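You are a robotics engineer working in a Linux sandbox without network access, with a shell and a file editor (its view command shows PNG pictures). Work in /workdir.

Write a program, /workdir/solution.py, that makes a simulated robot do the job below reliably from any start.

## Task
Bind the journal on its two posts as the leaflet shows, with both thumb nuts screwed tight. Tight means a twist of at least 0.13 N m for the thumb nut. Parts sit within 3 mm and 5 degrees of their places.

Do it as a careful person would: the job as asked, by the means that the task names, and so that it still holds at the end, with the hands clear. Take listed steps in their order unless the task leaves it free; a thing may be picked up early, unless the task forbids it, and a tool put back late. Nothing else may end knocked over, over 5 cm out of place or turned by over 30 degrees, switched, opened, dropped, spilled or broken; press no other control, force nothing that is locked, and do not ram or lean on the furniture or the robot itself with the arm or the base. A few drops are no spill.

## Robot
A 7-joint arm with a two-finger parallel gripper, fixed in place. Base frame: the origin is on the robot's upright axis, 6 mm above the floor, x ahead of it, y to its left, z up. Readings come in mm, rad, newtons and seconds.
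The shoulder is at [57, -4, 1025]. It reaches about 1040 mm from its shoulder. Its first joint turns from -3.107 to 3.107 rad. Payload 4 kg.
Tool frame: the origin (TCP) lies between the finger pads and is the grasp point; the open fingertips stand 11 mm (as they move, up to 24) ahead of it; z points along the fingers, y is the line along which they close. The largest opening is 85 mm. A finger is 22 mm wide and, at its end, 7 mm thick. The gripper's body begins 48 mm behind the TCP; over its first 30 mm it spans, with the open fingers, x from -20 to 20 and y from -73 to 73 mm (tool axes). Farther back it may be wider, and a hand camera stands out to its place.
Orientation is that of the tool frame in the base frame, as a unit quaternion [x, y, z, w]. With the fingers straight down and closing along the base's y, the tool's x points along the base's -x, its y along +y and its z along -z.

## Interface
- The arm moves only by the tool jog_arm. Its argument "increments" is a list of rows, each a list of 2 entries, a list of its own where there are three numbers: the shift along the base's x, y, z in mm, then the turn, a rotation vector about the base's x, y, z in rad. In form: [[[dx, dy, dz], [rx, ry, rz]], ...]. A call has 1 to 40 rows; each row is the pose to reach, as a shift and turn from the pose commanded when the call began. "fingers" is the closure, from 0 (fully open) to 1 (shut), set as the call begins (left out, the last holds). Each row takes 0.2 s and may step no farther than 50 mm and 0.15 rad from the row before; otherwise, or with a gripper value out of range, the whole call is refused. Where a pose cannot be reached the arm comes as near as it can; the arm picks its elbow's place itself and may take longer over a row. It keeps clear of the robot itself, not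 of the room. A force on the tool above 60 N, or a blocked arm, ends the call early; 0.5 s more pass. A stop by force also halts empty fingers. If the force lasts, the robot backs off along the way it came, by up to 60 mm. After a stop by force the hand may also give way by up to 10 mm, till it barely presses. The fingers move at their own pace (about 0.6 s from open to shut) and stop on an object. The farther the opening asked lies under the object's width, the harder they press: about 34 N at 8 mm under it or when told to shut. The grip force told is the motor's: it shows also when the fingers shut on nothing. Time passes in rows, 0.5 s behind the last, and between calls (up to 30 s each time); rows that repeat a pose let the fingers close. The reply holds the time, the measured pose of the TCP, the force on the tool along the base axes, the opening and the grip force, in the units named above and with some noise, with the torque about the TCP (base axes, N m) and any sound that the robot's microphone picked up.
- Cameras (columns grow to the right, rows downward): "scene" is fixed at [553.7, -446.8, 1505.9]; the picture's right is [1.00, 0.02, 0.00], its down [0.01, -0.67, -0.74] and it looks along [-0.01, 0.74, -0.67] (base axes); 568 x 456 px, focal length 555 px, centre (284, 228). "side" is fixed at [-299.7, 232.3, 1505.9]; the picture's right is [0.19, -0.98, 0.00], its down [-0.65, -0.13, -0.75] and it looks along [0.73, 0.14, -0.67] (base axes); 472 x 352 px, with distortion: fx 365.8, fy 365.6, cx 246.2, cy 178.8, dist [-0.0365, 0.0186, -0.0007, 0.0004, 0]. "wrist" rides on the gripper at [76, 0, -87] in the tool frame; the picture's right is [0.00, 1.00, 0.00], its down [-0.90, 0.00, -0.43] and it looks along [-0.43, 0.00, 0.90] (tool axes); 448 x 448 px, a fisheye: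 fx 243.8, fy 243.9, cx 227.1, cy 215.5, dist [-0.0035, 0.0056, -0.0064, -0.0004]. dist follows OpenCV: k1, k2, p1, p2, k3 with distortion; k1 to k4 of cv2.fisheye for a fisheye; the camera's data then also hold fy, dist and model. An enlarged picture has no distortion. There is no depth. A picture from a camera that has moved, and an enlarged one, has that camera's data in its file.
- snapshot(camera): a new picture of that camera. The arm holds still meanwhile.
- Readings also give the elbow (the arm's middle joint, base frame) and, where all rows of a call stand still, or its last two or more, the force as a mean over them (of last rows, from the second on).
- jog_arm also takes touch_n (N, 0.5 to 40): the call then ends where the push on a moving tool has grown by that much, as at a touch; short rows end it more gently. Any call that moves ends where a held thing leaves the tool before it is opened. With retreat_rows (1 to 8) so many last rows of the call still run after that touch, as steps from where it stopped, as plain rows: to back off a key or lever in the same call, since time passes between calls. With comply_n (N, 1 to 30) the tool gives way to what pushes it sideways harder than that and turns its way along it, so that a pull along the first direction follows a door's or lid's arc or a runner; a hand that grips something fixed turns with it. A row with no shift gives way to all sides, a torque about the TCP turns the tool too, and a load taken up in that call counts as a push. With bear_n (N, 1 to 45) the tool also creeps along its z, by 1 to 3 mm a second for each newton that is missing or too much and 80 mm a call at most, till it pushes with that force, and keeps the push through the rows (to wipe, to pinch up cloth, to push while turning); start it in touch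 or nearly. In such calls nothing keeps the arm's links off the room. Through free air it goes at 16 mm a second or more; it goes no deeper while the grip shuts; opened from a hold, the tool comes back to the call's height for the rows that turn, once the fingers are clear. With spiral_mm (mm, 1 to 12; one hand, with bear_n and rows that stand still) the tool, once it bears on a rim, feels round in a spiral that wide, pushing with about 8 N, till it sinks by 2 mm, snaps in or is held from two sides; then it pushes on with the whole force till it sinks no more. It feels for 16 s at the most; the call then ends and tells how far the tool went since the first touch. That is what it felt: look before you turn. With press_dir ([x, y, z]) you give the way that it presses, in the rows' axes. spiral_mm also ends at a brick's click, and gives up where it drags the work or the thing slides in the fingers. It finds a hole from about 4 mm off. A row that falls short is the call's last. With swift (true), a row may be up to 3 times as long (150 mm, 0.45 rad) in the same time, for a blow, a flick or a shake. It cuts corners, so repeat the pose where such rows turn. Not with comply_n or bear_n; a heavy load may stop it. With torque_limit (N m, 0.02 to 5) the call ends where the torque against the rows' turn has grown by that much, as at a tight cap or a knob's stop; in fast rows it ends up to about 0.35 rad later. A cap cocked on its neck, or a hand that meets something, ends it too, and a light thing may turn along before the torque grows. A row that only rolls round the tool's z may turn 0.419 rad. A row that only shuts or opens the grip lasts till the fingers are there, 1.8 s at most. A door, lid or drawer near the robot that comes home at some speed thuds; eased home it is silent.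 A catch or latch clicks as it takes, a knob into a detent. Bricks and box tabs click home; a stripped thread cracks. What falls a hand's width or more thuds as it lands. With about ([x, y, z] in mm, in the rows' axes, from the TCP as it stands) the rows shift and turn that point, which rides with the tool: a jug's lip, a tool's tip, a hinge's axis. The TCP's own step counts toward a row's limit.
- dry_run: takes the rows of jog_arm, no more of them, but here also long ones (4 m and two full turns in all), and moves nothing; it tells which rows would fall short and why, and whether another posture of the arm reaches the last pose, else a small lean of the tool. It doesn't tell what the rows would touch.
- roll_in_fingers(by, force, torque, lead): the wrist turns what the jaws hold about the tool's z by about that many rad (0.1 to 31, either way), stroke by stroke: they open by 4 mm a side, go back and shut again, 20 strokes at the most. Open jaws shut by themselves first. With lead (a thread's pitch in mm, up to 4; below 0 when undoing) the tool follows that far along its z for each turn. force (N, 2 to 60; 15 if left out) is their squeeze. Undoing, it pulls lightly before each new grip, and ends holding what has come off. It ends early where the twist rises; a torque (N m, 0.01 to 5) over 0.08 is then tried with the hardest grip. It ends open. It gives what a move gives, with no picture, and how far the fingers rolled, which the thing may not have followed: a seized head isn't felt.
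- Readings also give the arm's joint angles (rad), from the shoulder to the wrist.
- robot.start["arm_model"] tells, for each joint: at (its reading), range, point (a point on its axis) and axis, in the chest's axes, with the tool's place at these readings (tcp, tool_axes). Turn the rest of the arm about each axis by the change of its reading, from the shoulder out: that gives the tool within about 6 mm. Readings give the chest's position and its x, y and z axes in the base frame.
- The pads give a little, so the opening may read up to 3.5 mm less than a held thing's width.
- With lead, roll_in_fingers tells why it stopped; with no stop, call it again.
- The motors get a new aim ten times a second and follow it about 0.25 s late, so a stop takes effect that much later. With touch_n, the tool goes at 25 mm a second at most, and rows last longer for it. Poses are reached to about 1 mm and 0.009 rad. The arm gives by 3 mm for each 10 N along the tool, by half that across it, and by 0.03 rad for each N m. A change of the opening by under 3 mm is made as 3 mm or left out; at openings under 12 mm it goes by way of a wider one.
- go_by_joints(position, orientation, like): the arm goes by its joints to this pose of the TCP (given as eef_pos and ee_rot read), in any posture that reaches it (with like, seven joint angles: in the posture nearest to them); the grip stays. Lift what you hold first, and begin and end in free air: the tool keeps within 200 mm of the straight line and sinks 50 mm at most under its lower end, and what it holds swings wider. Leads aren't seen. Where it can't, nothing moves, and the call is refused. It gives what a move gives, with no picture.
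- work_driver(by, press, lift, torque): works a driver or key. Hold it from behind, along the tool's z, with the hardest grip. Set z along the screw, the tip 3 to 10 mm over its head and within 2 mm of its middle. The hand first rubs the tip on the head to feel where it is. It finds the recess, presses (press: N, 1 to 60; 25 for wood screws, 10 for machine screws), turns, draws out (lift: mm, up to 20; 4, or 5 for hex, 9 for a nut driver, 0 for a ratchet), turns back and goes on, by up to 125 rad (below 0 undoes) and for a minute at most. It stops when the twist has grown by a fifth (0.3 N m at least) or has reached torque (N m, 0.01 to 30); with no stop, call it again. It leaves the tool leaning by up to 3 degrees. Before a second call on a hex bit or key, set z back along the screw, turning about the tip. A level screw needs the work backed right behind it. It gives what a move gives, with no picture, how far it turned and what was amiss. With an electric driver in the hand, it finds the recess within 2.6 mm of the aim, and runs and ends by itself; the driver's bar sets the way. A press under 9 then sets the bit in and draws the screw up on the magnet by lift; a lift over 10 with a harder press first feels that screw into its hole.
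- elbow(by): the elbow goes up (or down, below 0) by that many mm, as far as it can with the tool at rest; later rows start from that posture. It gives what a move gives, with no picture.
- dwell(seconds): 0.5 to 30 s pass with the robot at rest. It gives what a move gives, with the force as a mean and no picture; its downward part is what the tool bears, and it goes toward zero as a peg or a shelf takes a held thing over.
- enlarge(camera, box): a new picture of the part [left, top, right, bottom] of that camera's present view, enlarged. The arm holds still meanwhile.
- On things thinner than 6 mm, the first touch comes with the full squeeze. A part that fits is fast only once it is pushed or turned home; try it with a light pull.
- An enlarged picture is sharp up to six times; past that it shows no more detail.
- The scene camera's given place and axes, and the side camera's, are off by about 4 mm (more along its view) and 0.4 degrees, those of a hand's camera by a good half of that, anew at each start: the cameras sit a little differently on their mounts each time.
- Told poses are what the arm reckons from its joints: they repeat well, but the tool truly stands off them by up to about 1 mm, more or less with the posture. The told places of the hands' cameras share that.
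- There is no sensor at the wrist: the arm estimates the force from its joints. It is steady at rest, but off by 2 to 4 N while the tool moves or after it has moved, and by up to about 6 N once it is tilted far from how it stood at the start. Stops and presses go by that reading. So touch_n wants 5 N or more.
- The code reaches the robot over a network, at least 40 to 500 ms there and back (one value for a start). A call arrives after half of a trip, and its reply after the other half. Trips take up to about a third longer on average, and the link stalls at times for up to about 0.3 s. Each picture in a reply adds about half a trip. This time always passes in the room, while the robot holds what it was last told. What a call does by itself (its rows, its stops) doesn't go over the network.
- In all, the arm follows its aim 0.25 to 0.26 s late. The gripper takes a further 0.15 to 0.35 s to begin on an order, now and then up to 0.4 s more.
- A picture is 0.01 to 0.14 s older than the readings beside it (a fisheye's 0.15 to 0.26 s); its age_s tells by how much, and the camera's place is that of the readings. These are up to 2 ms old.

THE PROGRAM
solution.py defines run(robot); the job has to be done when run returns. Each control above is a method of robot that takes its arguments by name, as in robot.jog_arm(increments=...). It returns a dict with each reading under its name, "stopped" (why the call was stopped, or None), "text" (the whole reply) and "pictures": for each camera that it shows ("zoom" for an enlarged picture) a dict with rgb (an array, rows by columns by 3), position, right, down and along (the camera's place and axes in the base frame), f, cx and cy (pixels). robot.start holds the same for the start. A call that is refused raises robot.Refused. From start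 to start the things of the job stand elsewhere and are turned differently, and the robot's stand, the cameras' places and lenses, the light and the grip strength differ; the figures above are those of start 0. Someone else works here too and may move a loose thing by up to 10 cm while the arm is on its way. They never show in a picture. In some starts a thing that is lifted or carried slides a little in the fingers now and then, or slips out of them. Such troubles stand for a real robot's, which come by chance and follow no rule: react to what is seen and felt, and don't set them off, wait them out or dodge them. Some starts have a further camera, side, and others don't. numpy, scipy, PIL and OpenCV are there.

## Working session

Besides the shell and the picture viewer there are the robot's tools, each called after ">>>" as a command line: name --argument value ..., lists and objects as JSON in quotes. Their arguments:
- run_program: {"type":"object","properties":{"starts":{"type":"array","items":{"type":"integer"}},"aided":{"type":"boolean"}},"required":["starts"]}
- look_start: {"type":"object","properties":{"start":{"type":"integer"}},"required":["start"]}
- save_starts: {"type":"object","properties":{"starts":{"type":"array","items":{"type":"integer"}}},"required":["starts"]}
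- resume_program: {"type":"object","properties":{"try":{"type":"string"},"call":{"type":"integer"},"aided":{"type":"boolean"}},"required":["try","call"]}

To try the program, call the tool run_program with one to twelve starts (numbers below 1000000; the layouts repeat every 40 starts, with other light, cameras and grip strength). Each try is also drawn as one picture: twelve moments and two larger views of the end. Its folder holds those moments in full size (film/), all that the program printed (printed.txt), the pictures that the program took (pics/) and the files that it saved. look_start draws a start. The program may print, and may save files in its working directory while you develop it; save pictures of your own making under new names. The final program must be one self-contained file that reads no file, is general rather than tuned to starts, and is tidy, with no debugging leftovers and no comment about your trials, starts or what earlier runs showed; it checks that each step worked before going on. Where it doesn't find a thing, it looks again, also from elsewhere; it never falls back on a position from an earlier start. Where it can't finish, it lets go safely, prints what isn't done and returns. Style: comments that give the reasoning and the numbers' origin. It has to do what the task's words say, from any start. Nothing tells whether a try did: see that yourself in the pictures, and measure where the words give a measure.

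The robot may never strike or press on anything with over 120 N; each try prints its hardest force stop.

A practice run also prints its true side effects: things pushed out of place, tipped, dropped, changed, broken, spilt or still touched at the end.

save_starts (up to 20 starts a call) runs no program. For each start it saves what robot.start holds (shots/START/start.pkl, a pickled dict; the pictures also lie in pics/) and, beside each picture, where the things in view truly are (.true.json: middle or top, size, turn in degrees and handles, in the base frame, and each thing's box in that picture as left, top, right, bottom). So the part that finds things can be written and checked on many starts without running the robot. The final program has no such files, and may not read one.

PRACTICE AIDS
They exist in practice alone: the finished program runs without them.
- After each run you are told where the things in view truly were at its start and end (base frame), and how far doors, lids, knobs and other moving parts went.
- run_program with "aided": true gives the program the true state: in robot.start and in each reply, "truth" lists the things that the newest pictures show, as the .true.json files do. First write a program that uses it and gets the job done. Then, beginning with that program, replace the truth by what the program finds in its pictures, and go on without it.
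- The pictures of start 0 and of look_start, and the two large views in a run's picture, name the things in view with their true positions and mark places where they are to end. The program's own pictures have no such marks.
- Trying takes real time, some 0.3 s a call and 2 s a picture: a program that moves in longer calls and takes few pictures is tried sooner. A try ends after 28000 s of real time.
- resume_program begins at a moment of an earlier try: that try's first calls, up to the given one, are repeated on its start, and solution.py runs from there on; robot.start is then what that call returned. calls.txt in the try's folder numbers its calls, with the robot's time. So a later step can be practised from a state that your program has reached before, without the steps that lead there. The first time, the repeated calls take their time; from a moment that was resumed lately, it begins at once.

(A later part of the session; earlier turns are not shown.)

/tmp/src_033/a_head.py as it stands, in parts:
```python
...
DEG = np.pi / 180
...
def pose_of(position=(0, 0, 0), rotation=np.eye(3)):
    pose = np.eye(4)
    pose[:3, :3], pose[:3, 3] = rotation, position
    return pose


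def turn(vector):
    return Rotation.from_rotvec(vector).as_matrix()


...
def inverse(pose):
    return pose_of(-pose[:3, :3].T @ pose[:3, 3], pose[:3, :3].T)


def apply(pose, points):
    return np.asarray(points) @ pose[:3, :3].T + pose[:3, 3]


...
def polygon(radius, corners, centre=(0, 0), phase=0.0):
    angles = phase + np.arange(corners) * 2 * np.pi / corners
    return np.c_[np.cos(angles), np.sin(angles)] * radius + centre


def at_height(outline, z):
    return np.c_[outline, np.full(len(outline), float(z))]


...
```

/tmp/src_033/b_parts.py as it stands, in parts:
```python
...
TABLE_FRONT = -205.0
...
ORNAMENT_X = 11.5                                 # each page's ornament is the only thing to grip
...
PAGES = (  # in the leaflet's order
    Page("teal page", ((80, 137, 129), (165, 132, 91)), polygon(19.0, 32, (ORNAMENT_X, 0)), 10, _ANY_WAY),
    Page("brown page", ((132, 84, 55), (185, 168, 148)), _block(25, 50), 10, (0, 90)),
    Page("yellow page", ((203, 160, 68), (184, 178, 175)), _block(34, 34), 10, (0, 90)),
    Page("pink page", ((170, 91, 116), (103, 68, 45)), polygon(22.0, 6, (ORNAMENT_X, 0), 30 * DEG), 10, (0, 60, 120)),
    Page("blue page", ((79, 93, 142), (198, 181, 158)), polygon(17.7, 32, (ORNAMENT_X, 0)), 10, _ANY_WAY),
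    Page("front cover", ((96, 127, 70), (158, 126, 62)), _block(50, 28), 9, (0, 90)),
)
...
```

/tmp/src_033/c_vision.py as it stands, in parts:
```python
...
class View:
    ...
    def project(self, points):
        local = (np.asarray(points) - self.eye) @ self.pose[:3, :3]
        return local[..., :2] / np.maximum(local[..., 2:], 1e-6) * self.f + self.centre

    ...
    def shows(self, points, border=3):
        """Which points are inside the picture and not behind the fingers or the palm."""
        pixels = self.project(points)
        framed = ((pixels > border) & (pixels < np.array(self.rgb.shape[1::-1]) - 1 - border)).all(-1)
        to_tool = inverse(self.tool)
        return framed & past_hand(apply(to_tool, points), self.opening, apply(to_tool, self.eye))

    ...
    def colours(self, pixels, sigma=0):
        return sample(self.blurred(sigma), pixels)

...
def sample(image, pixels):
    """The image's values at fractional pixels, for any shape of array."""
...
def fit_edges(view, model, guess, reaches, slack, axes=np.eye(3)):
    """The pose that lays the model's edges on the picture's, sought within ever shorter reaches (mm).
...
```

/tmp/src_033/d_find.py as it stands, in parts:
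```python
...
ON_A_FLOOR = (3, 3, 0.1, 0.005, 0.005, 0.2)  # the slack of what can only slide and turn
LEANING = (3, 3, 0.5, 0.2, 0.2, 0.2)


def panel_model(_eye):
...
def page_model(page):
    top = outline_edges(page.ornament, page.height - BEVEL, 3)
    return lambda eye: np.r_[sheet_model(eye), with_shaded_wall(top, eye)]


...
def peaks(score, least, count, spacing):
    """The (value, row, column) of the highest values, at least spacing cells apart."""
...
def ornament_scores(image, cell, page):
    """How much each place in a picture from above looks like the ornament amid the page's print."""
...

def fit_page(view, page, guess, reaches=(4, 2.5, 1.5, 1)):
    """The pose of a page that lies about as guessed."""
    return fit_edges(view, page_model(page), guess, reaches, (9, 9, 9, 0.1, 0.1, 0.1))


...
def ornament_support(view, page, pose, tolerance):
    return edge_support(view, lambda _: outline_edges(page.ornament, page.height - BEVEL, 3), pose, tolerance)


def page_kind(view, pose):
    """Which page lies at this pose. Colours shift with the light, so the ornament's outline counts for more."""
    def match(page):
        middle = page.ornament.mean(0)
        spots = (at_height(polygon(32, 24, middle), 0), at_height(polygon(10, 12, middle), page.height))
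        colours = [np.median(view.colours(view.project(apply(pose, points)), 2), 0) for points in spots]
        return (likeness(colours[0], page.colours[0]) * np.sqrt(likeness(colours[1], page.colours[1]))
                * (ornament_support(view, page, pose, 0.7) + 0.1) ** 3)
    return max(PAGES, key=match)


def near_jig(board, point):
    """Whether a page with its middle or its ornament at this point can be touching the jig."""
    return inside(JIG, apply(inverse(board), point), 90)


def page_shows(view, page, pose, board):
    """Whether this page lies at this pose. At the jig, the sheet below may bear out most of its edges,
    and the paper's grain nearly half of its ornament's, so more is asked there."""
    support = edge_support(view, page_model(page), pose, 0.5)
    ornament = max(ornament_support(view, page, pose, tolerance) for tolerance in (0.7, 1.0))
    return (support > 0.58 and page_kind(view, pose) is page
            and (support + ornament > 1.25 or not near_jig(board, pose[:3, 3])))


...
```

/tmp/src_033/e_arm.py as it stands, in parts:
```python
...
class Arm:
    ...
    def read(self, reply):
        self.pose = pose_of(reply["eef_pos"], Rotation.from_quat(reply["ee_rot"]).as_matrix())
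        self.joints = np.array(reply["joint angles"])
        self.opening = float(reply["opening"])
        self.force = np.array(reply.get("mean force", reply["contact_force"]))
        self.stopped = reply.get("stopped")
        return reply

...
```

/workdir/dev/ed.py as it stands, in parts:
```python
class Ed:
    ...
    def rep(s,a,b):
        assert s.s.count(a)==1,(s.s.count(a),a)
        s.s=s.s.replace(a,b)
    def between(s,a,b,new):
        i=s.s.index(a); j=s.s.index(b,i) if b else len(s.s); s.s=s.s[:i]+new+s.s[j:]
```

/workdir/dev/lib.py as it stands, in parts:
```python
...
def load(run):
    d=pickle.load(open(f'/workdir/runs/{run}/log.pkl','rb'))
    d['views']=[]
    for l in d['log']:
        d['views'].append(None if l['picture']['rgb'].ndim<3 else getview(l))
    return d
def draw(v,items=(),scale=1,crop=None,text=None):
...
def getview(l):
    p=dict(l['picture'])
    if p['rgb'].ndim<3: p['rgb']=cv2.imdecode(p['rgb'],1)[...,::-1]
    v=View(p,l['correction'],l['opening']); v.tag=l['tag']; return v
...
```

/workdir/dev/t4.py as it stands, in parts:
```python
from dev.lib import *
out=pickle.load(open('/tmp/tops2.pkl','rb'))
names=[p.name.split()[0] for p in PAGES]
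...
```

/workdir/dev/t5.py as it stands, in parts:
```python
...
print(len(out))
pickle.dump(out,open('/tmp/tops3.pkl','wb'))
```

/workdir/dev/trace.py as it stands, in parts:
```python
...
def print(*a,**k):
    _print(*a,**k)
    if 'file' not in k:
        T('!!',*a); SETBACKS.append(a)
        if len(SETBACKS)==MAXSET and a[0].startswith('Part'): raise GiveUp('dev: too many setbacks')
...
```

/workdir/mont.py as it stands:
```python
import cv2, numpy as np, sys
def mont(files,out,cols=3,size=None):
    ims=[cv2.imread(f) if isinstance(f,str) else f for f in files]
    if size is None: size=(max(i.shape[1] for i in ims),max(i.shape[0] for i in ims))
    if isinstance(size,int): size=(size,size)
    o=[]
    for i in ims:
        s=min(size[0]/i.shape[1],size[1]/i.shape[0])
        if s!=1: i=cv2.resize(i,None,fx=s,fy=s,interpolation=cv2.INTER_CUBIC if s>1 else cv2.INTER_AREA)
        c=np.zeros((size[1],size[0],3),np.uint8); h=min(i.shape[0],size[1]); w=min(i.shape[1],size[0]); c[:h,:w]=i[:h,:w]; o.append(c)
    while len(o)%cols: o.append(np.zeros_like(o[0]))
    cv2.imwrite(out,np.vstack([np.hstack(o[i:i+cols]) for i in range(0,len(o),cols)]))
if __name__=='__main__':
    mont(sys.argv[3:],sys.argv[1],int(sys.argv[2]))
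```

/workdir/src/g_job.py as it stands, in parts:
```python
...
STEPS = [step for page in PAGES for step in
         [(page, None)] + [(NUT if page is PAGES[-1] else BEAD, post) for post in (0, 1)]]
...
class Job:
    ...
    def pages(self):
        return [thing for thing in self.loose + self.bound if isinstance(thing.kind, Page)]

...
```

```bash
cd /workdir; cat > dev/t6.py <<'E'
from dev.lib import *
import dataclasses
names=[p.name.split()[0] for p in PAGES]
C=dict(teal=((92,150,140),(179,140,99)),brown=((140,90,61),(202,185,157)),yellow=((218,176,74),(195,190,187)),pink=((182,99,125),(110,77,52)),blue=((90,108,158),(215,200,170)),front=((100,131,76),(178,146,80)))
NEW=[dataclasses.replace(p,colours=C[n]) for p,n in zip(PAGES,names)]
def casts(im,p,w=0.8,a=1.15):
    return np.max([ornament_scores(im,3,p)]+[w*ornament_scores(im*np.float32(c),3,p) for c in itertools.permutations((a,1,1/a))],0)
V=dict(old=lambda im,i:ornament_scores(im,3,PAGES[i]),new=lambda im,i:ornament_scores(im,3,NEW[i]),cast=lambda im,i:casts(im,NEW[i]),cast6=lambda im,i:casts(im,NEW[i],0.6,1.18))
data=[(run,n,[h+(q,) for h in halves]) for run,halves,pages in pickle.load(open('/tmp/tops2.pkl','rb')) for n,q in pages.items() if run!='032_start88']
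d3=[(run,n,h) for run,n,p,t,h in pickle.load(open('/tmp/tops3.pkl','rb')) if p[2]>18]
for lab,D in (('start',data),('dropped',d3)):
  for vn,f in V.items():
    R=[];FA=[]
    for run,n,halves in D:
        best=(0,9)
        for xs,ys,im,cov,q in halves:
            s=f(im.astype(np.float32),names.index(n))*cov
            P=[(float(v),i,np.hypot(xs[b]-q[0],ys[a]-q[1])) for i,(v,a,b) in enumerate(peaks(s,0.05,6,14))]
            best=max([best]+[(v,i) for v,i,d in P if d<16 and i<2]); FA.append(max([v for v,i,d in P if d>45]+[0]))
        R.append((round(best[0],2),run[4:]+n))
    R.sort()
    print(lab,vn,R[:5],'false pct',np.percentile(FA,[50,75,90,99]))
E
time python3 -m dev.t6
```

```text
start old [(0, 'start104front'), (0, 'start135front'), (0, 'start26front'), (0, 'start45front'), (0.21, 'start15yellow')] false pct [0.23 0.28 0.33 0.44]
start new [(0, 'start26front'), (0.21, 'start15yellow'), (0.27, 'start104front'), (0.33, 'start135front'), (0.35, 'start15pink')] false pct [0.24 0.3  0.34 0.43]
start cast [(0.21, 'start15yellow'), (0.37, 'start53yellow'), (0.37, 'start64yellow'), (0.38, 'start17yellow'), (0.44, 'start15teal')] false pct [0.3  0.33 0.38 0.45]
start cast6 [(0.21, 'start15yellow'), (0.36, 'start15pink'), (0.36, 'start53yellow'), (0.36, 'start64yellow'), (0.37, 'start17yellow')] false pct [0.26 0.3  0.34 0.43]
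dropped old [(0, 'start107brown'), (0, 'start135brown'), (0, 'start135brown'), (0, 'start135brown'), (0, 'start135brown')] false pct [0.26 0.3  0.36 0.52]
dropped new [(0, 'start107brown'), (0, 'start107front'), (0, 'start131front'), (0, 'start135brown'), (0, 'start135brown')] false pct [0.27 0.31 0.37 0.56]
dropped cast [(0, 'start107brown'), (0, 'start107front'), (0, 'start131front'), (0, 'start135brown'), (0, 'start135brown')] false pct [0.3  0.34 0.38 0.56]
dropped cast6 [(0, 'start107brown'), (0, 'start107front'), (0, 'start131front'), (0, 'start135brown'), (0, 'start135brown')] false pct [0.28 0.31 0.37 0.56]
real	1m4.576s
user	1m4.586s
sys	0m0.072s
```

```bash
cd /workdir; python3 - <<'E'
s=open('dev/t6.py').read()
s=s.replace("V=dict(","""import dev.lib as L
def lk(off,sg):
    def likeness(colours, colour):
        ratios = np.log((np.asarray(colours) + off) / (np.asarray(colour) + off))
        brightness = ratios.mean(-1, keepdims=True)
        return np.exp(-(brightness[..., 0] / 0.7) ** 2 - (((ratios - brightness) / sg) ** 2).sum(-1))
    L.likeness=likeness
V=dict(cast=lambda im,i:lk(10,.3) or casts(im,NEW[i]),c30=lambda im,i:lk(30,.25) or casts(im,NEW[i],0.8,1.13),c50=lambda im,i:lk(50,.22) or casts(im,NEW[i],0.8,1.11))
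_V=dict(""")
s=s.replace("i<2])","i<4])").replace("round(best[0],2),run[4:]+n)","round(best[0],2),best[1],run[9:]+n)").replace("if p[2]>18]","if p[2]>18 and run+n not in ('035_start135brown','035_start107brown','022_start13yellow')]")
s=s.replace("*cov\n","*cov*(ys>TABLE_FRONT+10)[:,None]\n").replace("R[:5],","R[:5],'ranks',np.bincount([r[1] for r in R]),")
open('dev/t6.py','w').write(s)
E
time python3 -m dev.t6
```

```text
start cast [(0.21, 1, '15yellow'), (0.37, 0, '53yellow'), (0.37, 1, '64yellow'), (0.38, 0, '17yellow'), (0.44, 0, '15teal')] ranks [316   2] false pct [0.29 0.33 0.38 0.45]
start c30 [(0.23, 1, '15yellow'), (0.38, 0, '64yellow'), (0.43, 0, '53yellow'), (0.44, 0, '17yellow'), (0.46, 0, '138yellow')] ranks [317   1] false pct [0.29 0.33 0.37 0.47]
start c50 [(0.26, 0, '15yellow'), (0.39, 0, '64yellow'), (0.46, 0, '138yellow'), (0.48, 0, '3yellow'), (0.48, 0, '53yellow')] ranks [318] false pct [0.29 0.34 0.38 0.48]
dropped cast [(0, 9, '107front'), (0, 9, '131front'), (0, 9, '18blue'), (0, 9, '59front'), (0, 9, '88front')] ranks [81  1  0  0  0  0  0  0  0  5] false pct [0.29 0.33 0.38 0.54]
dropped c30 [(0, 9, '107front'), (0, 9, '18blue'), (0, 9, '88front'), (0.23, 1, '131front'), (0.33, 0, '109yellow')] ranks [83  1  0  0  0  0  0  0  0  3] false pct [0.29 0.33 0.37 0.53]
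dropped c50 [(0, 9, '107front'), (0, 9, '18blue'), (0, 9, '88front'), (0.29, 0, '131front'), (0.33, 0, '109yellow')] ranks [84  0  0  0  0  0  0  0  0  3] false pct [0.29 0.32 0.37 0.54]
real	1m22.470s
user	1m22.466s
sys	0m0.069s
```

```bash
cd /workdir; python3 - <<'E'
s=open('dev/t6.py').read()
s=s[:s.index("for lab,D in")]+'''
ims=[]
for run,n,halves in d3:
    if run[9:]+n in ('107front','88front','59front','131front'):
        for xs,ys,im,cov,q in halves:
            s=V['c50'](im.astype(np.float32),names.index(n))*cov
            o=cv2.resize(im[...,::-1],None,fx=3,fy=3)
            for v,a,b in peaks(s,0.05,4,14): cv2.circle(o,(b*3,a*3),5,(0,0,255),1); cv2.putText(o,'%.2f'%v,(b*3,a*3-6),0,0.5,(255,255,255))
            cv2.circle(o,(int(q[0]-xs[0]),int(q[1]-ys[0])),3,(255,0,0),-1)
            ims.append(o)
cv2.imwrite('/tmp/a.png',cv2.resize(np.vstack([np.hstack(ims[0::2]),np.hstack(ims[1::2])]),None,fx=.6,fy=.6,interpolation=cv2.INTER_AREA))
'''
open('dev/t7.py','w').write(s)
E
python3 -m dev.t7
```

```text
(no output)
```

View /tmp/a.png

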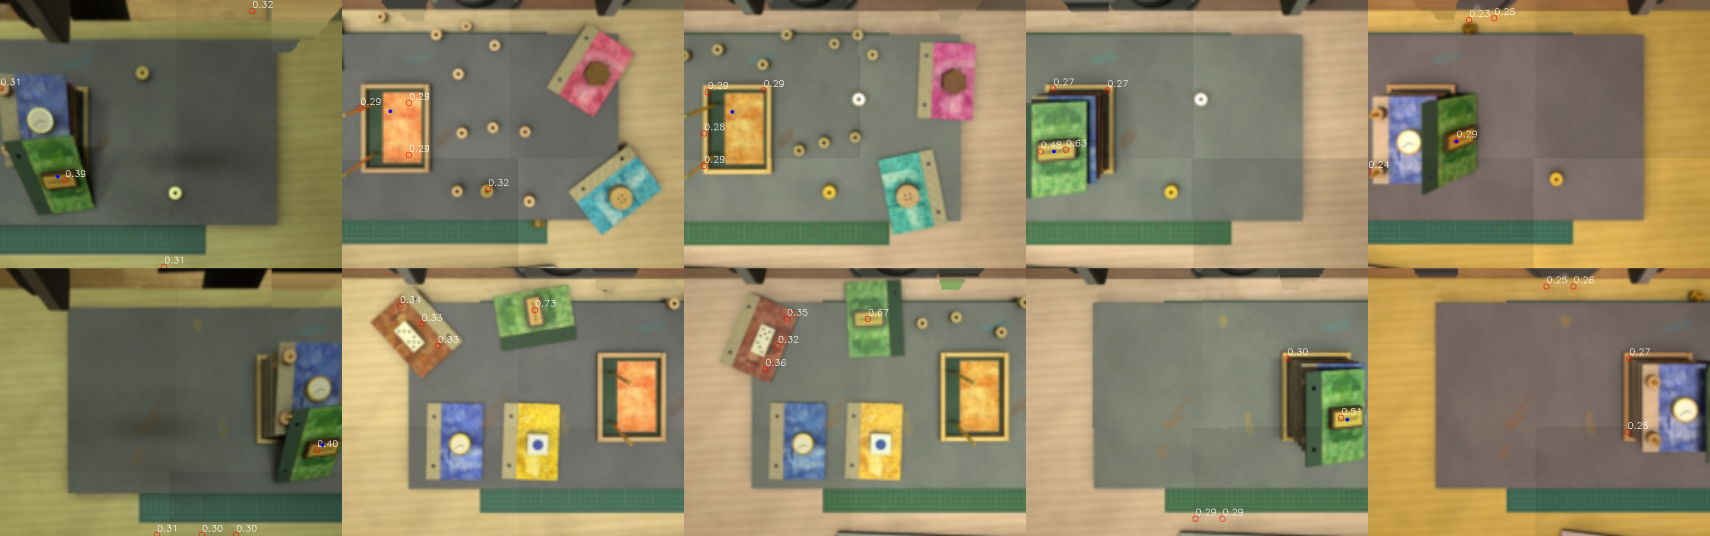

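```bash
cd /workdir; python3 - <<'E'
s=open('dev/t6.py').read()
s=s[:s.index("for lab,D in")]+'''
lk(50,.22); R=[]
for run,n,halves in data+d3:
    best=0,0
    for xs,ys,im,cov,q in halves:
        pts=(polygon(30,24)+q-[xs[0],ys[0]])/3
        if pts.min()<0 or pts[:,0].max()>len(xs): continue
        c=sample(im.astype(np.float32),pts); p=NEW[names.index(n)]
        best=max(best,(max(L.likeness(c*k,p.colours[0]).mean() for k in [1,*itertools.permutations((1.11,1,.9))]),L.likeness(np.median(c,0),p.colours[0])))
    if best[0]: R.append((round(float(best[0]),2),round(float(best[1]),2),run[9:]+n))
print(sorted(R)[:12]); print(sorted(R,key=lambda r:r[1])[:12])
'''
open('dev/t7.py','w').write(s)
E
python3 -m dev.t7; grep -m1 -B3 "^survey" runs/035_start107/trace.txt | cut -c1-200; python3 - <<'E'
import pickle
for r in ('035_start107','032_start88'):
    d=pickle.load(open(f'/workdir/runs/{r}/log.pkl','rb'))
    print([(i,round(max(f[1] for f in l['fits'] if len(f[0])>80),2),[round(f[1],2) for f in l['fits'][-8:-6]]) for i,l in enumerate(d['log'][:45]) if l['tag'].endswith('find_pages')])
E
```

```text
[(0.28, 0.01, '107front'), (0.29, 0.16, '18blue'), (0.31, 0.01, '88front'), (0.36, 0.08, '15yellow'), (0.49, 0.83, '3teal'), (0.52, 0.66, '59yellow'), (0.55, 0.98, '133teal'), (0.57, 0.78, '53teal'), (0.58, 0.75, '18blue'), (0.58, 0.77, '45yellow'), (0.58, 0.86, '25teal'), (0.59, 0.43, '1teal')]
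[(0.31, 0.01, '88front'), (0.28, 0.01, '107front'), (0.36, 0.08, '15yellow'), (0.29, 0.16, '18blue'), (0.62, 0.34, '12teal'), (0.62, 0.4, '9teal'), (0.59, 0.43, '1teal'), (0.69, 0.44, '64yellow'), (0.62, 0.44, '109front'), (0.72, 0.5, '42blue'), (0.71, 0.52, '105teal'), (0.78, 0.53, '135yellow')]
find_board[c16 v7 1.3s] (array([473.89, -31.56, 754.56]), -92.0, array([ 2.29, -0.07,  0.5 ]))
find_rings[c39 v29 2.2s] hints 
find_rings[c48 v37 0.6s] hints 
survey[c49 v37 25.3s] False 10 beads 2 nuts: pink [354.6 -80.3   2.4] y2 t0.2 e0; teal [333.7 117.9   3.1] y142 t0.3 e0; bead [105.1  36.2   5. ] y-0 t0.1 e65; bead [147.1  23.1   5. ] y-0 t0.1 e65; b
[(13, 0.98, [0.86, 0.83]), (14, 0.98, [1.0, 1.0]), (15, 0.5, [0.32, 0.41]), (16, 0.36, [0.32, 0.22]), (17, 0.58, [0.37, 0.3]), (18, 0.47, [0.38, 0.33]), (34, 0.98, [1.0, 1.0]), (35, 0.97, [0.97, 0.69]), (36, 0.94, [0.82, 1.0]), (37, 0.89, [0.81, 0.73])]
[(13, 0.96, [0.83, 0.74]), (14, 0.99, [1.0, 1.0]), (15, 0.42, [0.42, 0.31]), (16, 0.42, [0.32, 0.34]), (17, 0.58, [0.67, 0.61]), (42, 0.98, [0.97, 0.72]), (43, 0.98, [1.0, 1.0]), (44, 0.94, [0.8, 1.0])]
```

```bash
cd /workdir; cp -r src /tmp/src_035; python3 - <<'E'
from dev.ed import Ed
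with Ed('src/b_parts.py') as e:
    e.rep("((80, 137, 129), (165, 132, 91))","((92, 150, 140), (179, 140, 99))")
    e.rep("((132, 84, 55), (185, 168, 148))","((140, 90, 61), (202, 185, 157))")
    e.rep("((203, 160, 68), (184, 178, 175))","((218, 176, 66), (195, 190, 187))")
    e.rep("((170, 91, 116), (103, 68, 45))","((182, 99, 125), (110, 77, 52))")
    e.rep("((79, 93, 142), (198, 181, 158))","((90, 108, 158), (215, 200, 170))")
    e.rep("((96, 127, 70), (158, 126, 62))","((100, 131, 76), (178, 146, 80))")
with Ed('src/d_find.py') as e:
    e.rep("LEANING = (3, 3, 0.5, 0.2, 0.2, 0.2)\n","LEANING = (3, 3, 0.5, 0.2, 0.2, 0.2)\nCASTS = np.float32([(1, 1, 1), *itertools.permutations((1.11, 1, 0.9))])  # what the light may do to RGB\n")
    e.between("def likeness(","def fit_page(",'''def likeness(colours, colour):
    """1 for the same colour. Brightness may differ by half and the ratios of colours by a quarter;
    the offset keeps a nearly dark channel from ruling these ratios."""
    ratios = np.log((colours + 50) / (np.float32(colour) + 50))
    brightness = ratios.mean(-1, keepdims=True)
    return np.exp(-(brightness[..., 0] / 0.7) ** 2 - (((ratios - brightness) / 0.22) ** 2).sum(-1))


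def ornament_scores(image, cell, page):
    """How much each place in a picture from above looks like the ornament amid the page's print.
    A match that needs a colour cast counts for a little less."""
    steps = np.arange(-int(36 / cell), int(36 / cell) + 1) * cell
    distance = np.hypot(*np.meshgrid(steps, steps))
    middle, around = np.float32(distance < 14), np.float32((distance > 24) & (distance < 34))
    scores = []
    for cast in CASTS:
        printed, ornament = (likeness(image * cast, colour) for colour in page.colours)
        scores.append(cv2.filter2D(printed, -1, around / around.sum())
                      * np.sqrt(cv2.filter2D((ornament - printed).clip(0), -1, middle / middle.sum()).clip(0)))
    return np.maximum(scores[0], 0.8 * np.max(scores, axis=0))


''')
    e.between("def page_kind(","def near_jig(",'''def page_match(view, page, pose):
    """How well a kind of page suits what lies at this pose; 0 if the print has another colour.
    Colours shift with the light, so the ornament's outline counts for more than they do."""
    def suits(radius, height, colour):
        points = apply(pose, at_height(polygon(radius, 24, (ORNAMENT_X, 0)), height))
        points = points[view.shows(points)] if view.shows(points).any() else points
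        return likeness(np.median(view.colours(view.project(points), 2), 0) * CASTS, colour)

    printed, ornament = suits(32, 0, page.colours[0]), suits(10, page.height, page.colours[1])
    return np.max(printed * (printed > 0.15) * np.sqrt(ornament)) * (ornament_support(view, page, pose, 0.7) + 0.1) ** 3


''')
    e.rep('''    return (support > 0.58 and page_kind(view, pose) is page
            and (support + ornament > 1.25 or not near_jig(board, pose[:3, 3])))''','''    return (support > 0.58 and (support + ornament > 1.25 or not near_jig(board, pose[:3, 3]))
            and page_match(view, page, pose) > max(page_match(view, rival, pose) for rival in PAGES if rival is not page))''')
E
sed -n '/^def likeness/,/^def fit_page/p' src/d_find.py | head -8; cat dev/ed.py
cat > dev/t8.py <<'E'
from dev.lib import *
import re
R=[]
for f in sorted(glob.glob('runs/*/log.pkl')):
    run=f.split('/')[1]
    if int(run[:3]) not in (21,23,28,33,35): continue
    tr=open(f'runs/{run}/trace.txt').read(); d=load(run); B=d['B']
    for m in re.finditer(r'^(look_closely|find_on_posts)\[c\d+ v(\d+) \S+ (\w+ \w+ )?\[([^\]]*)\] y(-?\d+) t([\d.]+)(.*)',tr,re.M):
        l=d['log'][int(m[2])]
        if l['step']>17 or 'NOT' in m[7] or float(m[6])>3: continue
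        page=STEPS[l['step']][0]
        if not isinstance(page,Page) or (m[3] and m[3].strip()!=page.name): continue
        v=getview(l); pose=B@pose_of(np.array(m[4].split(),float),turn(Z*float(m[5])*DEG))
        pose=fit_edges(v,page_model(page),pose,(2,1,0.6),(1,1,1,.03,.03,.03))
        a=page_match(v,page,pose); b,rv=max((page_match(v,r,pose),r.name) for r in PAGES if r is not page)
        pts=apply(pose, at_height(polygon(32, 24, (ORNAMENT_X, 0)), 0)); pts=pts[v.shows(pts)]
        lk=likeness(np.median(v.colours(v.project(pts),2),0)*CASTS,page.colours[0]).max()
        R.append((round(float(b/(a+1e-9)),2),round(float(lk),2),run,int(m[2]),page.name,rv))
print(len(R)); print(*sorted(R)[-6:],sep='\n'); print(*sorted(R,key=lambda r:r[1])[:6],sep='\n')
E
time python3 -m dev.t8
```

```text
def likeness(colours, colour):
    """1 for the same colour. Brightness may differ by half and the ratios of colours by a quarter;
    the offset keeps a nearly dark channel from ruling these ratios."""
    ratios = np.log((colours + 50) / (np.float32(colour) + 50))
    brightness = ratios.mean(-1, keepdims=True)
    return np.exp(-(brightness[..., 0] / 0.7) ** 2 - (((ratios - brightness) / 0.22) ** 2).sum(-1))


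class Ed:
    def __init__(s,p): s.p=p; s.s=open(p).read()
    def __enter__(s): return s
    def __exit__(s,*a):
        if a[0] is None: open(s.p,'w').write(s.s)
    def rep(s,a,b):
        assert s.s.count(a)==1,(s.s.count(a),a)
        s.s=s.s.replace(a,b)
    def between(s,a,b,new):
        i=s.s.index(a); j=s.s.index(b,i) if b else len(s.s); s.s=s.s[:i]+new+s.s[j:]
556
(0.1, 0.62, '033_start26', 90, 'yellow page', 'brown page')
(0.1, 0.62, '033_start26', 98, 'yellow page', 'brown page')
(0.11, 0.66, '023_start19', 136, 'yellow page', 'brown page')
(0.11, 0.71, '023_start23', 122, 'yellow page', 'brown page')
(0.11, 0.91, '023_start8', 93, 'brown page', 'pink page')
(0.15, 0.77, '021_start16', 150, 'yellow page', 'brown page')
(0.0, 0.36, '023_start15', 143, 'yellow page', 'teal page')
(0.0, 0.42, '028_start54', 301, 'front cover', 'yellow page')
(0.01, 0.45, '023_start21', 263, 'front cover', 'brown page')
(0.01, 0.47, '023_start53', 230, 'front cover', 'brown page')
(0.05, 0.48, '033_start122', 102, 'yellow page', 'brown page')
(0.0, 0.49, '023_start15', 132, 'yellow page', 'teal page')
real	0m15.020s
user	0m14.490s
sys	0m0.581s
```

```bash
cd /workdir; grep -n "DROP" runs/035_start108/trace.txt | tail -2; tail -22 runs/035_start108/trace.txt | cut -c1-220
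```

```text
328:DROP at [-18.1 -25.4  92.3] y15 t0.4
387:DROP at [-33.8  41.7  92.1] y30 t0.2
look_closely[c1393 v893 0.4s] thumb nut [-36.4 -42.1  76. ] y0 t0.0 e58 sup0.27 
look_closely[c1396 v895 1.7s] spacer bead [25.3 54.2 79.9] y-154 t90.0 e14 sup0.27 NOT THERE
look_closely[c1401 v897 11.3s] spacer bead [25.3 54.2 79.9] y-154 t90.0 e14 sup0.27 NOT THERE
look_closely[c1406 v899 1.7s] spacer bead [224.7 261.4  -9.1] y-179 t90.0 e13 sup0.27 NOT THERE
look_closely[c1409 v901 1.7s] spacer bead [224.7 261.4  -9.1] y-179 t90.0 e13 sup0.27 NOT THERE
look_closely[c1412 v903 1.8s] spacer bead [-152.7  232.2   -8.5] y90 t39.2 e12 sup0.27 NOT THERE
survey[c1412 v903 51.8s] True 0 beads 0 nuts: 
find_rings[c1440 v930 18.7s] hints nut [-57.5  64.9  14.8] y-0 t70.9 e19; bead [10.3 75.9 66.9] y-89 t89.9 e17; bead [-57.8 -55.2  16. ] y0 t70.9 e13
find_rings[c1459 v948 13.3s] hints bead [  99.9 -217.4   -9.1] y163 t90.0 e16; bead [-10.4  75.8  66.9] y-91 t89.9 e17; bead [ 46.6 -51.4  68.1] y-180 t66.8 e14
look_closely[c1462 v950 9.2s] thumb nut [-57.5  64.9  14.8] y-0 t70.9 e19 sup0.27 NOT THERE
look_closely[c1465 v952 7.8s] spacer bead [10.3 75.9 66.9] y-89 t89.9 e17 sup0.27 NOT THERE
look_closely[c1469 v954 3.1s] spacer bead [10.3 75.9 66.9] y-89 t89.9 e17 sup0.27 NOT THERE
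look_closely[c1473 v956 7.2s] spacer bead [-10.4  75.8  66.9] y-91 t89.9 e17 sup0.27 NOT THERE
look_closely[c1477 v958 3.2s] spacer bead [-10.4  75.8  66.9] y-91 t89.9 e17 sup0.27 NOT THERE
look_closely[c1480 v960 1.8s] spacer bead [  99.9 -217.4   -9.1] y163 t90.0 e16 sup0.27 NOT THERE
look_closely[c1485 v962 1.7s] spacer bead [  99.9 -217.4   -9.1] y163 t90.0 e16 sup0.27 NOT THERE
look_closely[c1490 v964 6.2s] spacer bead [ 46.6 -51.4  68.1] y-180 t66.8 e14 sup0.27 NOT THERE
look_closely[c1495 v966 1.5s] thumb nut [-36.1 -41.8  76. ] y0 t0.1 e57 sup0.27 
survey[c1495 v966 75.2s] True 0 beads 0 nuts: 
take_stock[c1495 v966 143.9s] 0 beads 0 nuts 6 pages
!! Stopped, as no thumb nut was found that can be gripped. Not done: thumb nut.
wall 6456 s
```

```bash
cd /workdir; n=$(grep -n "DROP" runs/035_start109/trace.txt | tail -1 | cut -d: -f1); sed -n "$n,+22p" runs/035_start109/trace.txt | cut -c1-200
```

```text
DROP at [-30.5 -40.8  92. ] y15 t0.3
!! Part 17: dev drop.
find_on_posts[c788 v409 0.0s] None sup0.40
find_on_posts[c791 v410 0.0s] None sup0.45
find_rings[c805 v423 9.7s] hints 
find_rings[c818 v435 7.3s] hints 
survey[c819 v435 17.4s] False 0 beads 1 nuts: nut [196.8  26.3   5. ] y0 t0.1 e59
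find_rings[c855 v470 17.9s] hints bead [255.  259.4  -9.1] y-5 t90.0 e14; nut [-19.  -73.7  30.8] y90 t60.2 e13
find_rings[c886 v500 18.6s] hints bead [ 52.  263.8  -8.7] y90 t37.3 e14; bead [-56.1  54.1  13. ] y-0 t70.6 e15
look_closely[c892 v502 1.8s] spacer bead [-56.1  54.1  13. ] y-0 t70.6 e15 sup0.45 NOT THERE
look_closely[c896 v504 1.7s] spacer bead [255.  259.4  -9.1] y-5 t90.0 e14 sup0.45 NOT THERE
look_closely[c899 v506 1.7s] spacer bead [255.  259.4  -9.1] y-5 t90.0 e14 sup0.45 NOT THERE
look_closely[c902 v508 1.6s] spacer bead [ 52.  263.8  -8.7] y90 t37.3 e14 sup0.45 NOT THERE
look_closely[c905 v510 1.8s] thumb nut [-28.2 -42.5  81.7] y-31 t39.7 e34 sup0.45 
survey[c905 v510 46.1s] True 0 beads 1 nuts: nut [196.8  26.3   5. ] y0 t0.1 e59
find_rings[c933 v537 23.0s] hints bead [27.5 74.8 40.9] y-89 t89.9 e20; nut [-56.7  66.3  14.8] y0 t70.6 e17; bead [-57.2 -59.9  16. ] y-0 t70.6 e13; nut [-182.3 -208.2   -7.3] y2 t90.0 e13
find_rings[c955 v558 16.0s] hints nut [-26.5 -43.1  81.6] y-2 t38.0 e51; nut [ 1.4 72.6 81.7] y-91 t89.9 e21
look_closely[c958 v559 0.3s] thumb nut [-27.8 -43.2  81.8] y-30 t40.3 e42 sup0.45 
look_closely[c962 v561 5.8s] thumb nut [ 1.4 72.6 81.7] y-91 t89.9 e21 sup0.45 NOT THERE
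look_closely[c966 v563 3.1s] thumb nut [ 1.4 72.6 81.7] y-91 t89.9 e21 sup0.45 NOT THERE
look_closely[c970 v565 7.1s] spacer bead [27.5 74.8 40.9] y-89 t89.9 e20 sup0.45 NOT THERE
look_closely[c974 v567 5.9s] spacer bead [27.5 74.8 40.9] y-89 t89.9 e20 sup0.45 NOT THERE
look_closely[c978 v569 8.4s] thumb nut [-56.7  66.3  14.8] y0 t70.6 e17 sup0.45 NOT THERE
```

```bash
cd /workdir; sed -n "387,394p" runs/035_start108/trace.txt | cut -c1-160;  python3 dev/lib.py 035_start109 409,410,510,559 4 300; cp /tmp/a.png /tmp/b.png; v=$(sed -n "389p" runs/035_start108/trace.txt | grep -o " v[0-9]*" | tr -d ' v'); python3 dev/lib.py 035_start108 $v-$((v+3)) 4 300; python3 -c "
import cv2,numpy as np
cv2.imwrite('/tmp/a.png',np.vstack([cv2.imread('/tmp/b.png'),cv2.imread('/tmp/a.png')]))"
```

```text
DROP at [-33.8  41.7  92.1] y30 t0.2
!! Part 18: dev drop.
find_on_posts[c1101 v659 0.0s] None sup0.43
find_on_posts[c1104 v660 0.0s] None sup0.27
find_rings[c1119 v673 9.9s] hints 
find_rings[c1131 v684 5.7s] hints nut [ -4.  242.8  -6.7] y90 t47.6 e13; bead [ 14.1 245.1  -8.1] y90 t47.7 e14
look_closely[c1135 v686 1.7s] spacer bead [ 14.1 245.1  -8.1] y90 t47.7 e14 sup0.27 NOT THERE
look_closely[c1138 v688 1.6s] thumb nut [ -4.  242.8  -6.7] y90 t47.6 e13 sup0.27 NOT THERE
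```

View /tmp/a.png

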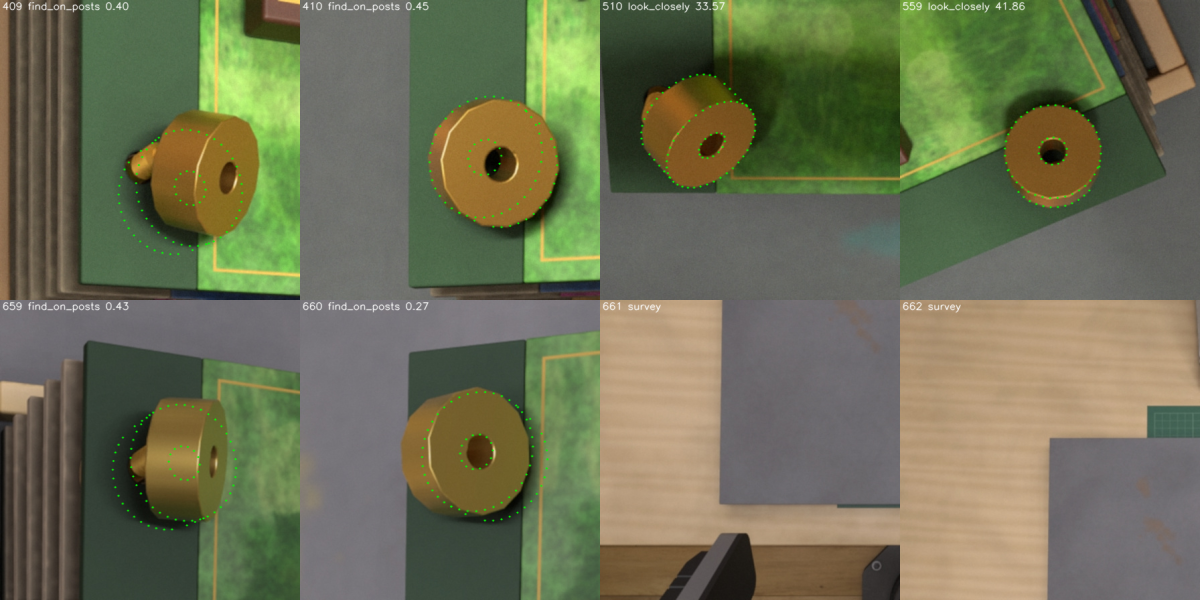

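```bash
cd /workdir; n=$(grep -n "Part 2: dev drop" runs/035_start135/trace.txt | tail -1 | cut -d: -f1); sed -n "$((n-1)),+30p" runs/035_start135/trace.txt | cut -c1-170
```

```text
DROP at [-1.6  8.5 91.9] y15 t0.3
!! Part 2: dev drop.
find_on_posts[c137 v82 0.0s] None sup0.30
find_on_posts[c140 v83 0.0s] None sup0.31
find_rings[c165 v107 7.0s] hints nut [-20.8 243.3  -6.7] y90 t46.9 e13
find_rings[c189 v130 9.6s] hints 
look_closely[c193 v132 1.8s] thumb nut [-20.8 243.3  -6.7] y90 t46.9 e13 sup0.12 NOT THERE
survey[c193 v132 32.1s] False 9 beads 2 nuts: pink [352.4 -88.2   2.2] y27 t0.1 e0; bead [105.  104.8   5. ] y-0 t0.2 e61; bead [  26.9 -134.3    5. ] y-0 t0.2 e55; bead 
find_rings[c232 v168 23.9s] hints 
find_rings[c268 v203 19.4s] hints nut [160.6 250.2  -7.4] y118 t38.4 e13
look_closely[c274 v205 1.6s] thumb nut [160.6 250.2  -7.4] y118 t38.4 e13 sup0.94 NOT THERE
survey[c274 v205 46.4s] True 9 beads 2 nuts: pink [352.4 -88.2   2.2] y27 t0.1 e0; bead [105.  104.8   5. ] y-0 t0.2 e61; bead [  26.9 -134.3    5. ] y-0 t0.2 e55; bead [
find_rings[c302 v232 18.6s] hints bead [  96.6 -218.8   -9.1] y-20 t90.0 e18
find_rings[c339 v268 24.6s] hints bead [-134.7  137.     8.9] y93 t90.0 e15; bead [-210.1   20.6    8.9] y-178 t89.9 e13
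look_closely[c342 v270 1.7s] spacer bead [  96.6 -218.8   -9.1] y-20 t90.0 e18 sup0.94 NOT THERE
look_closely[c347 v272 1.7s] spacer bead [  96.6 -218.8   -9.1] y-20 t90.0 e18 sup0.94 NOT THERE
look_closely[c351 v274 3.1s] spacer bead [-134.7  137.     8.9] y93 t90.0 e15 sup0.94 NOT THERE
look_closely[c355 v276 3.0s] spacer bead [-134.7  137.     8.9] y93 t90.0 e15 sup0.94 NOT THERE
look_closely[c360 v278 3.2s] spacer bead [-210.1   20.6    8.9] y-178 t89.9 e13 sup0.94 NOT THERE
look_closely[c365 v280 3.0s] spacer bead [-210.1   20.6    8.9] y-178 t89.9 e13 sup0.94 NOT THERE
survey[c365 v280 60.0s] True 9 beads 2 nuts: pink [352.4 -88.2   2.2] y27 t0.1 e0; bead [105.  104.8   5. ] y-0 t0.2 e61; bead [  26.9 -134.3    5. ] y-0 t0.2 e55; bead [
take_stock[c365 v280 138.5s] 9 beads 2 nuts 6 pages
plan_grasp[c365 v280 0.2s] [ 54.  -97.3  25.9] y120 t0.2 held [-0.01  0.01 20.92] sk0.0 direct True
look_closely[c368 v281 0.1s] spacer bead [ 54.7 -97.2   5. ] y-0 t0.2 e61 sup0.94 
plan_grasp[c368 v281 0.2s] [ 54.7 -97.1  25.9] y120 t0.2 held [ 0.01 -0.   20.9 ] sk0.0 direct True
measure_load[c373 v282 0.0s] [-0.01 -0.09 20.25] sk1.2 sup0.88 part [ 54.6 -97.1  36.2] y-0 t1.2 F[-0.8  0.  -1.2]
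pick[c373 v282 0.7s] open 17.6 q[0.22 1.95 0.94]
find_tips[c375 v283 0.0s] True [-35.3  -41.77] sup1.00 
measure_load[c376 v284 0.0s] [ 0.3   0.22 20.29] sk1.2 sup0.90 part [ 18.5 -87.7  97.3] y15 t0.7 F[-0.7  0.6 -0.3]
measure_load[c378 v285 0.0s] [-0.16  0.03 19.95] sk1.0 sup0.92 part [-35.2 -41.4  90.2] y15 t0.4 F[-0.7  0.2 -0.8]
measure_load[c380 v286 0.1s] [ 0.04  0.25 20.06] sk1.1 sup0.93 part [-35.4 -42.   78.5] y15 t0.3 F[-1.5  2.1 -1.4]
```

```bash
cd /workdir; cat > dev/t9.py <<'E'
from dev.lib import *
d=load('035_start135'); B=d['B']; ims=[]
print(apply(inverse(B),[416,383,768]))
for i in range(82,281):
    l=d['log'][i]; v=getview(l); p=apply(B,[-10,0,10])
    if v.shows(apply(B,[[-30,20,10],[10,-20,10]])).all():
        im=draw(v,text='%d %s'%(i,l['tag'].split('/')[-1]))
        for px,e in l['fits']:
            if e>2:
                for q in px: cv2.circle(im,tuple(np.round(q*16).astype(int)),10,(0,255,0),-1,cv2.LINE_AA,4)
        ims.append(im)
mont.mont(ims[:10],'/tmp/a.png',5,320)
E
python3 -m dev.t9
```

```text
[-18.64  22.37  15.18]
```

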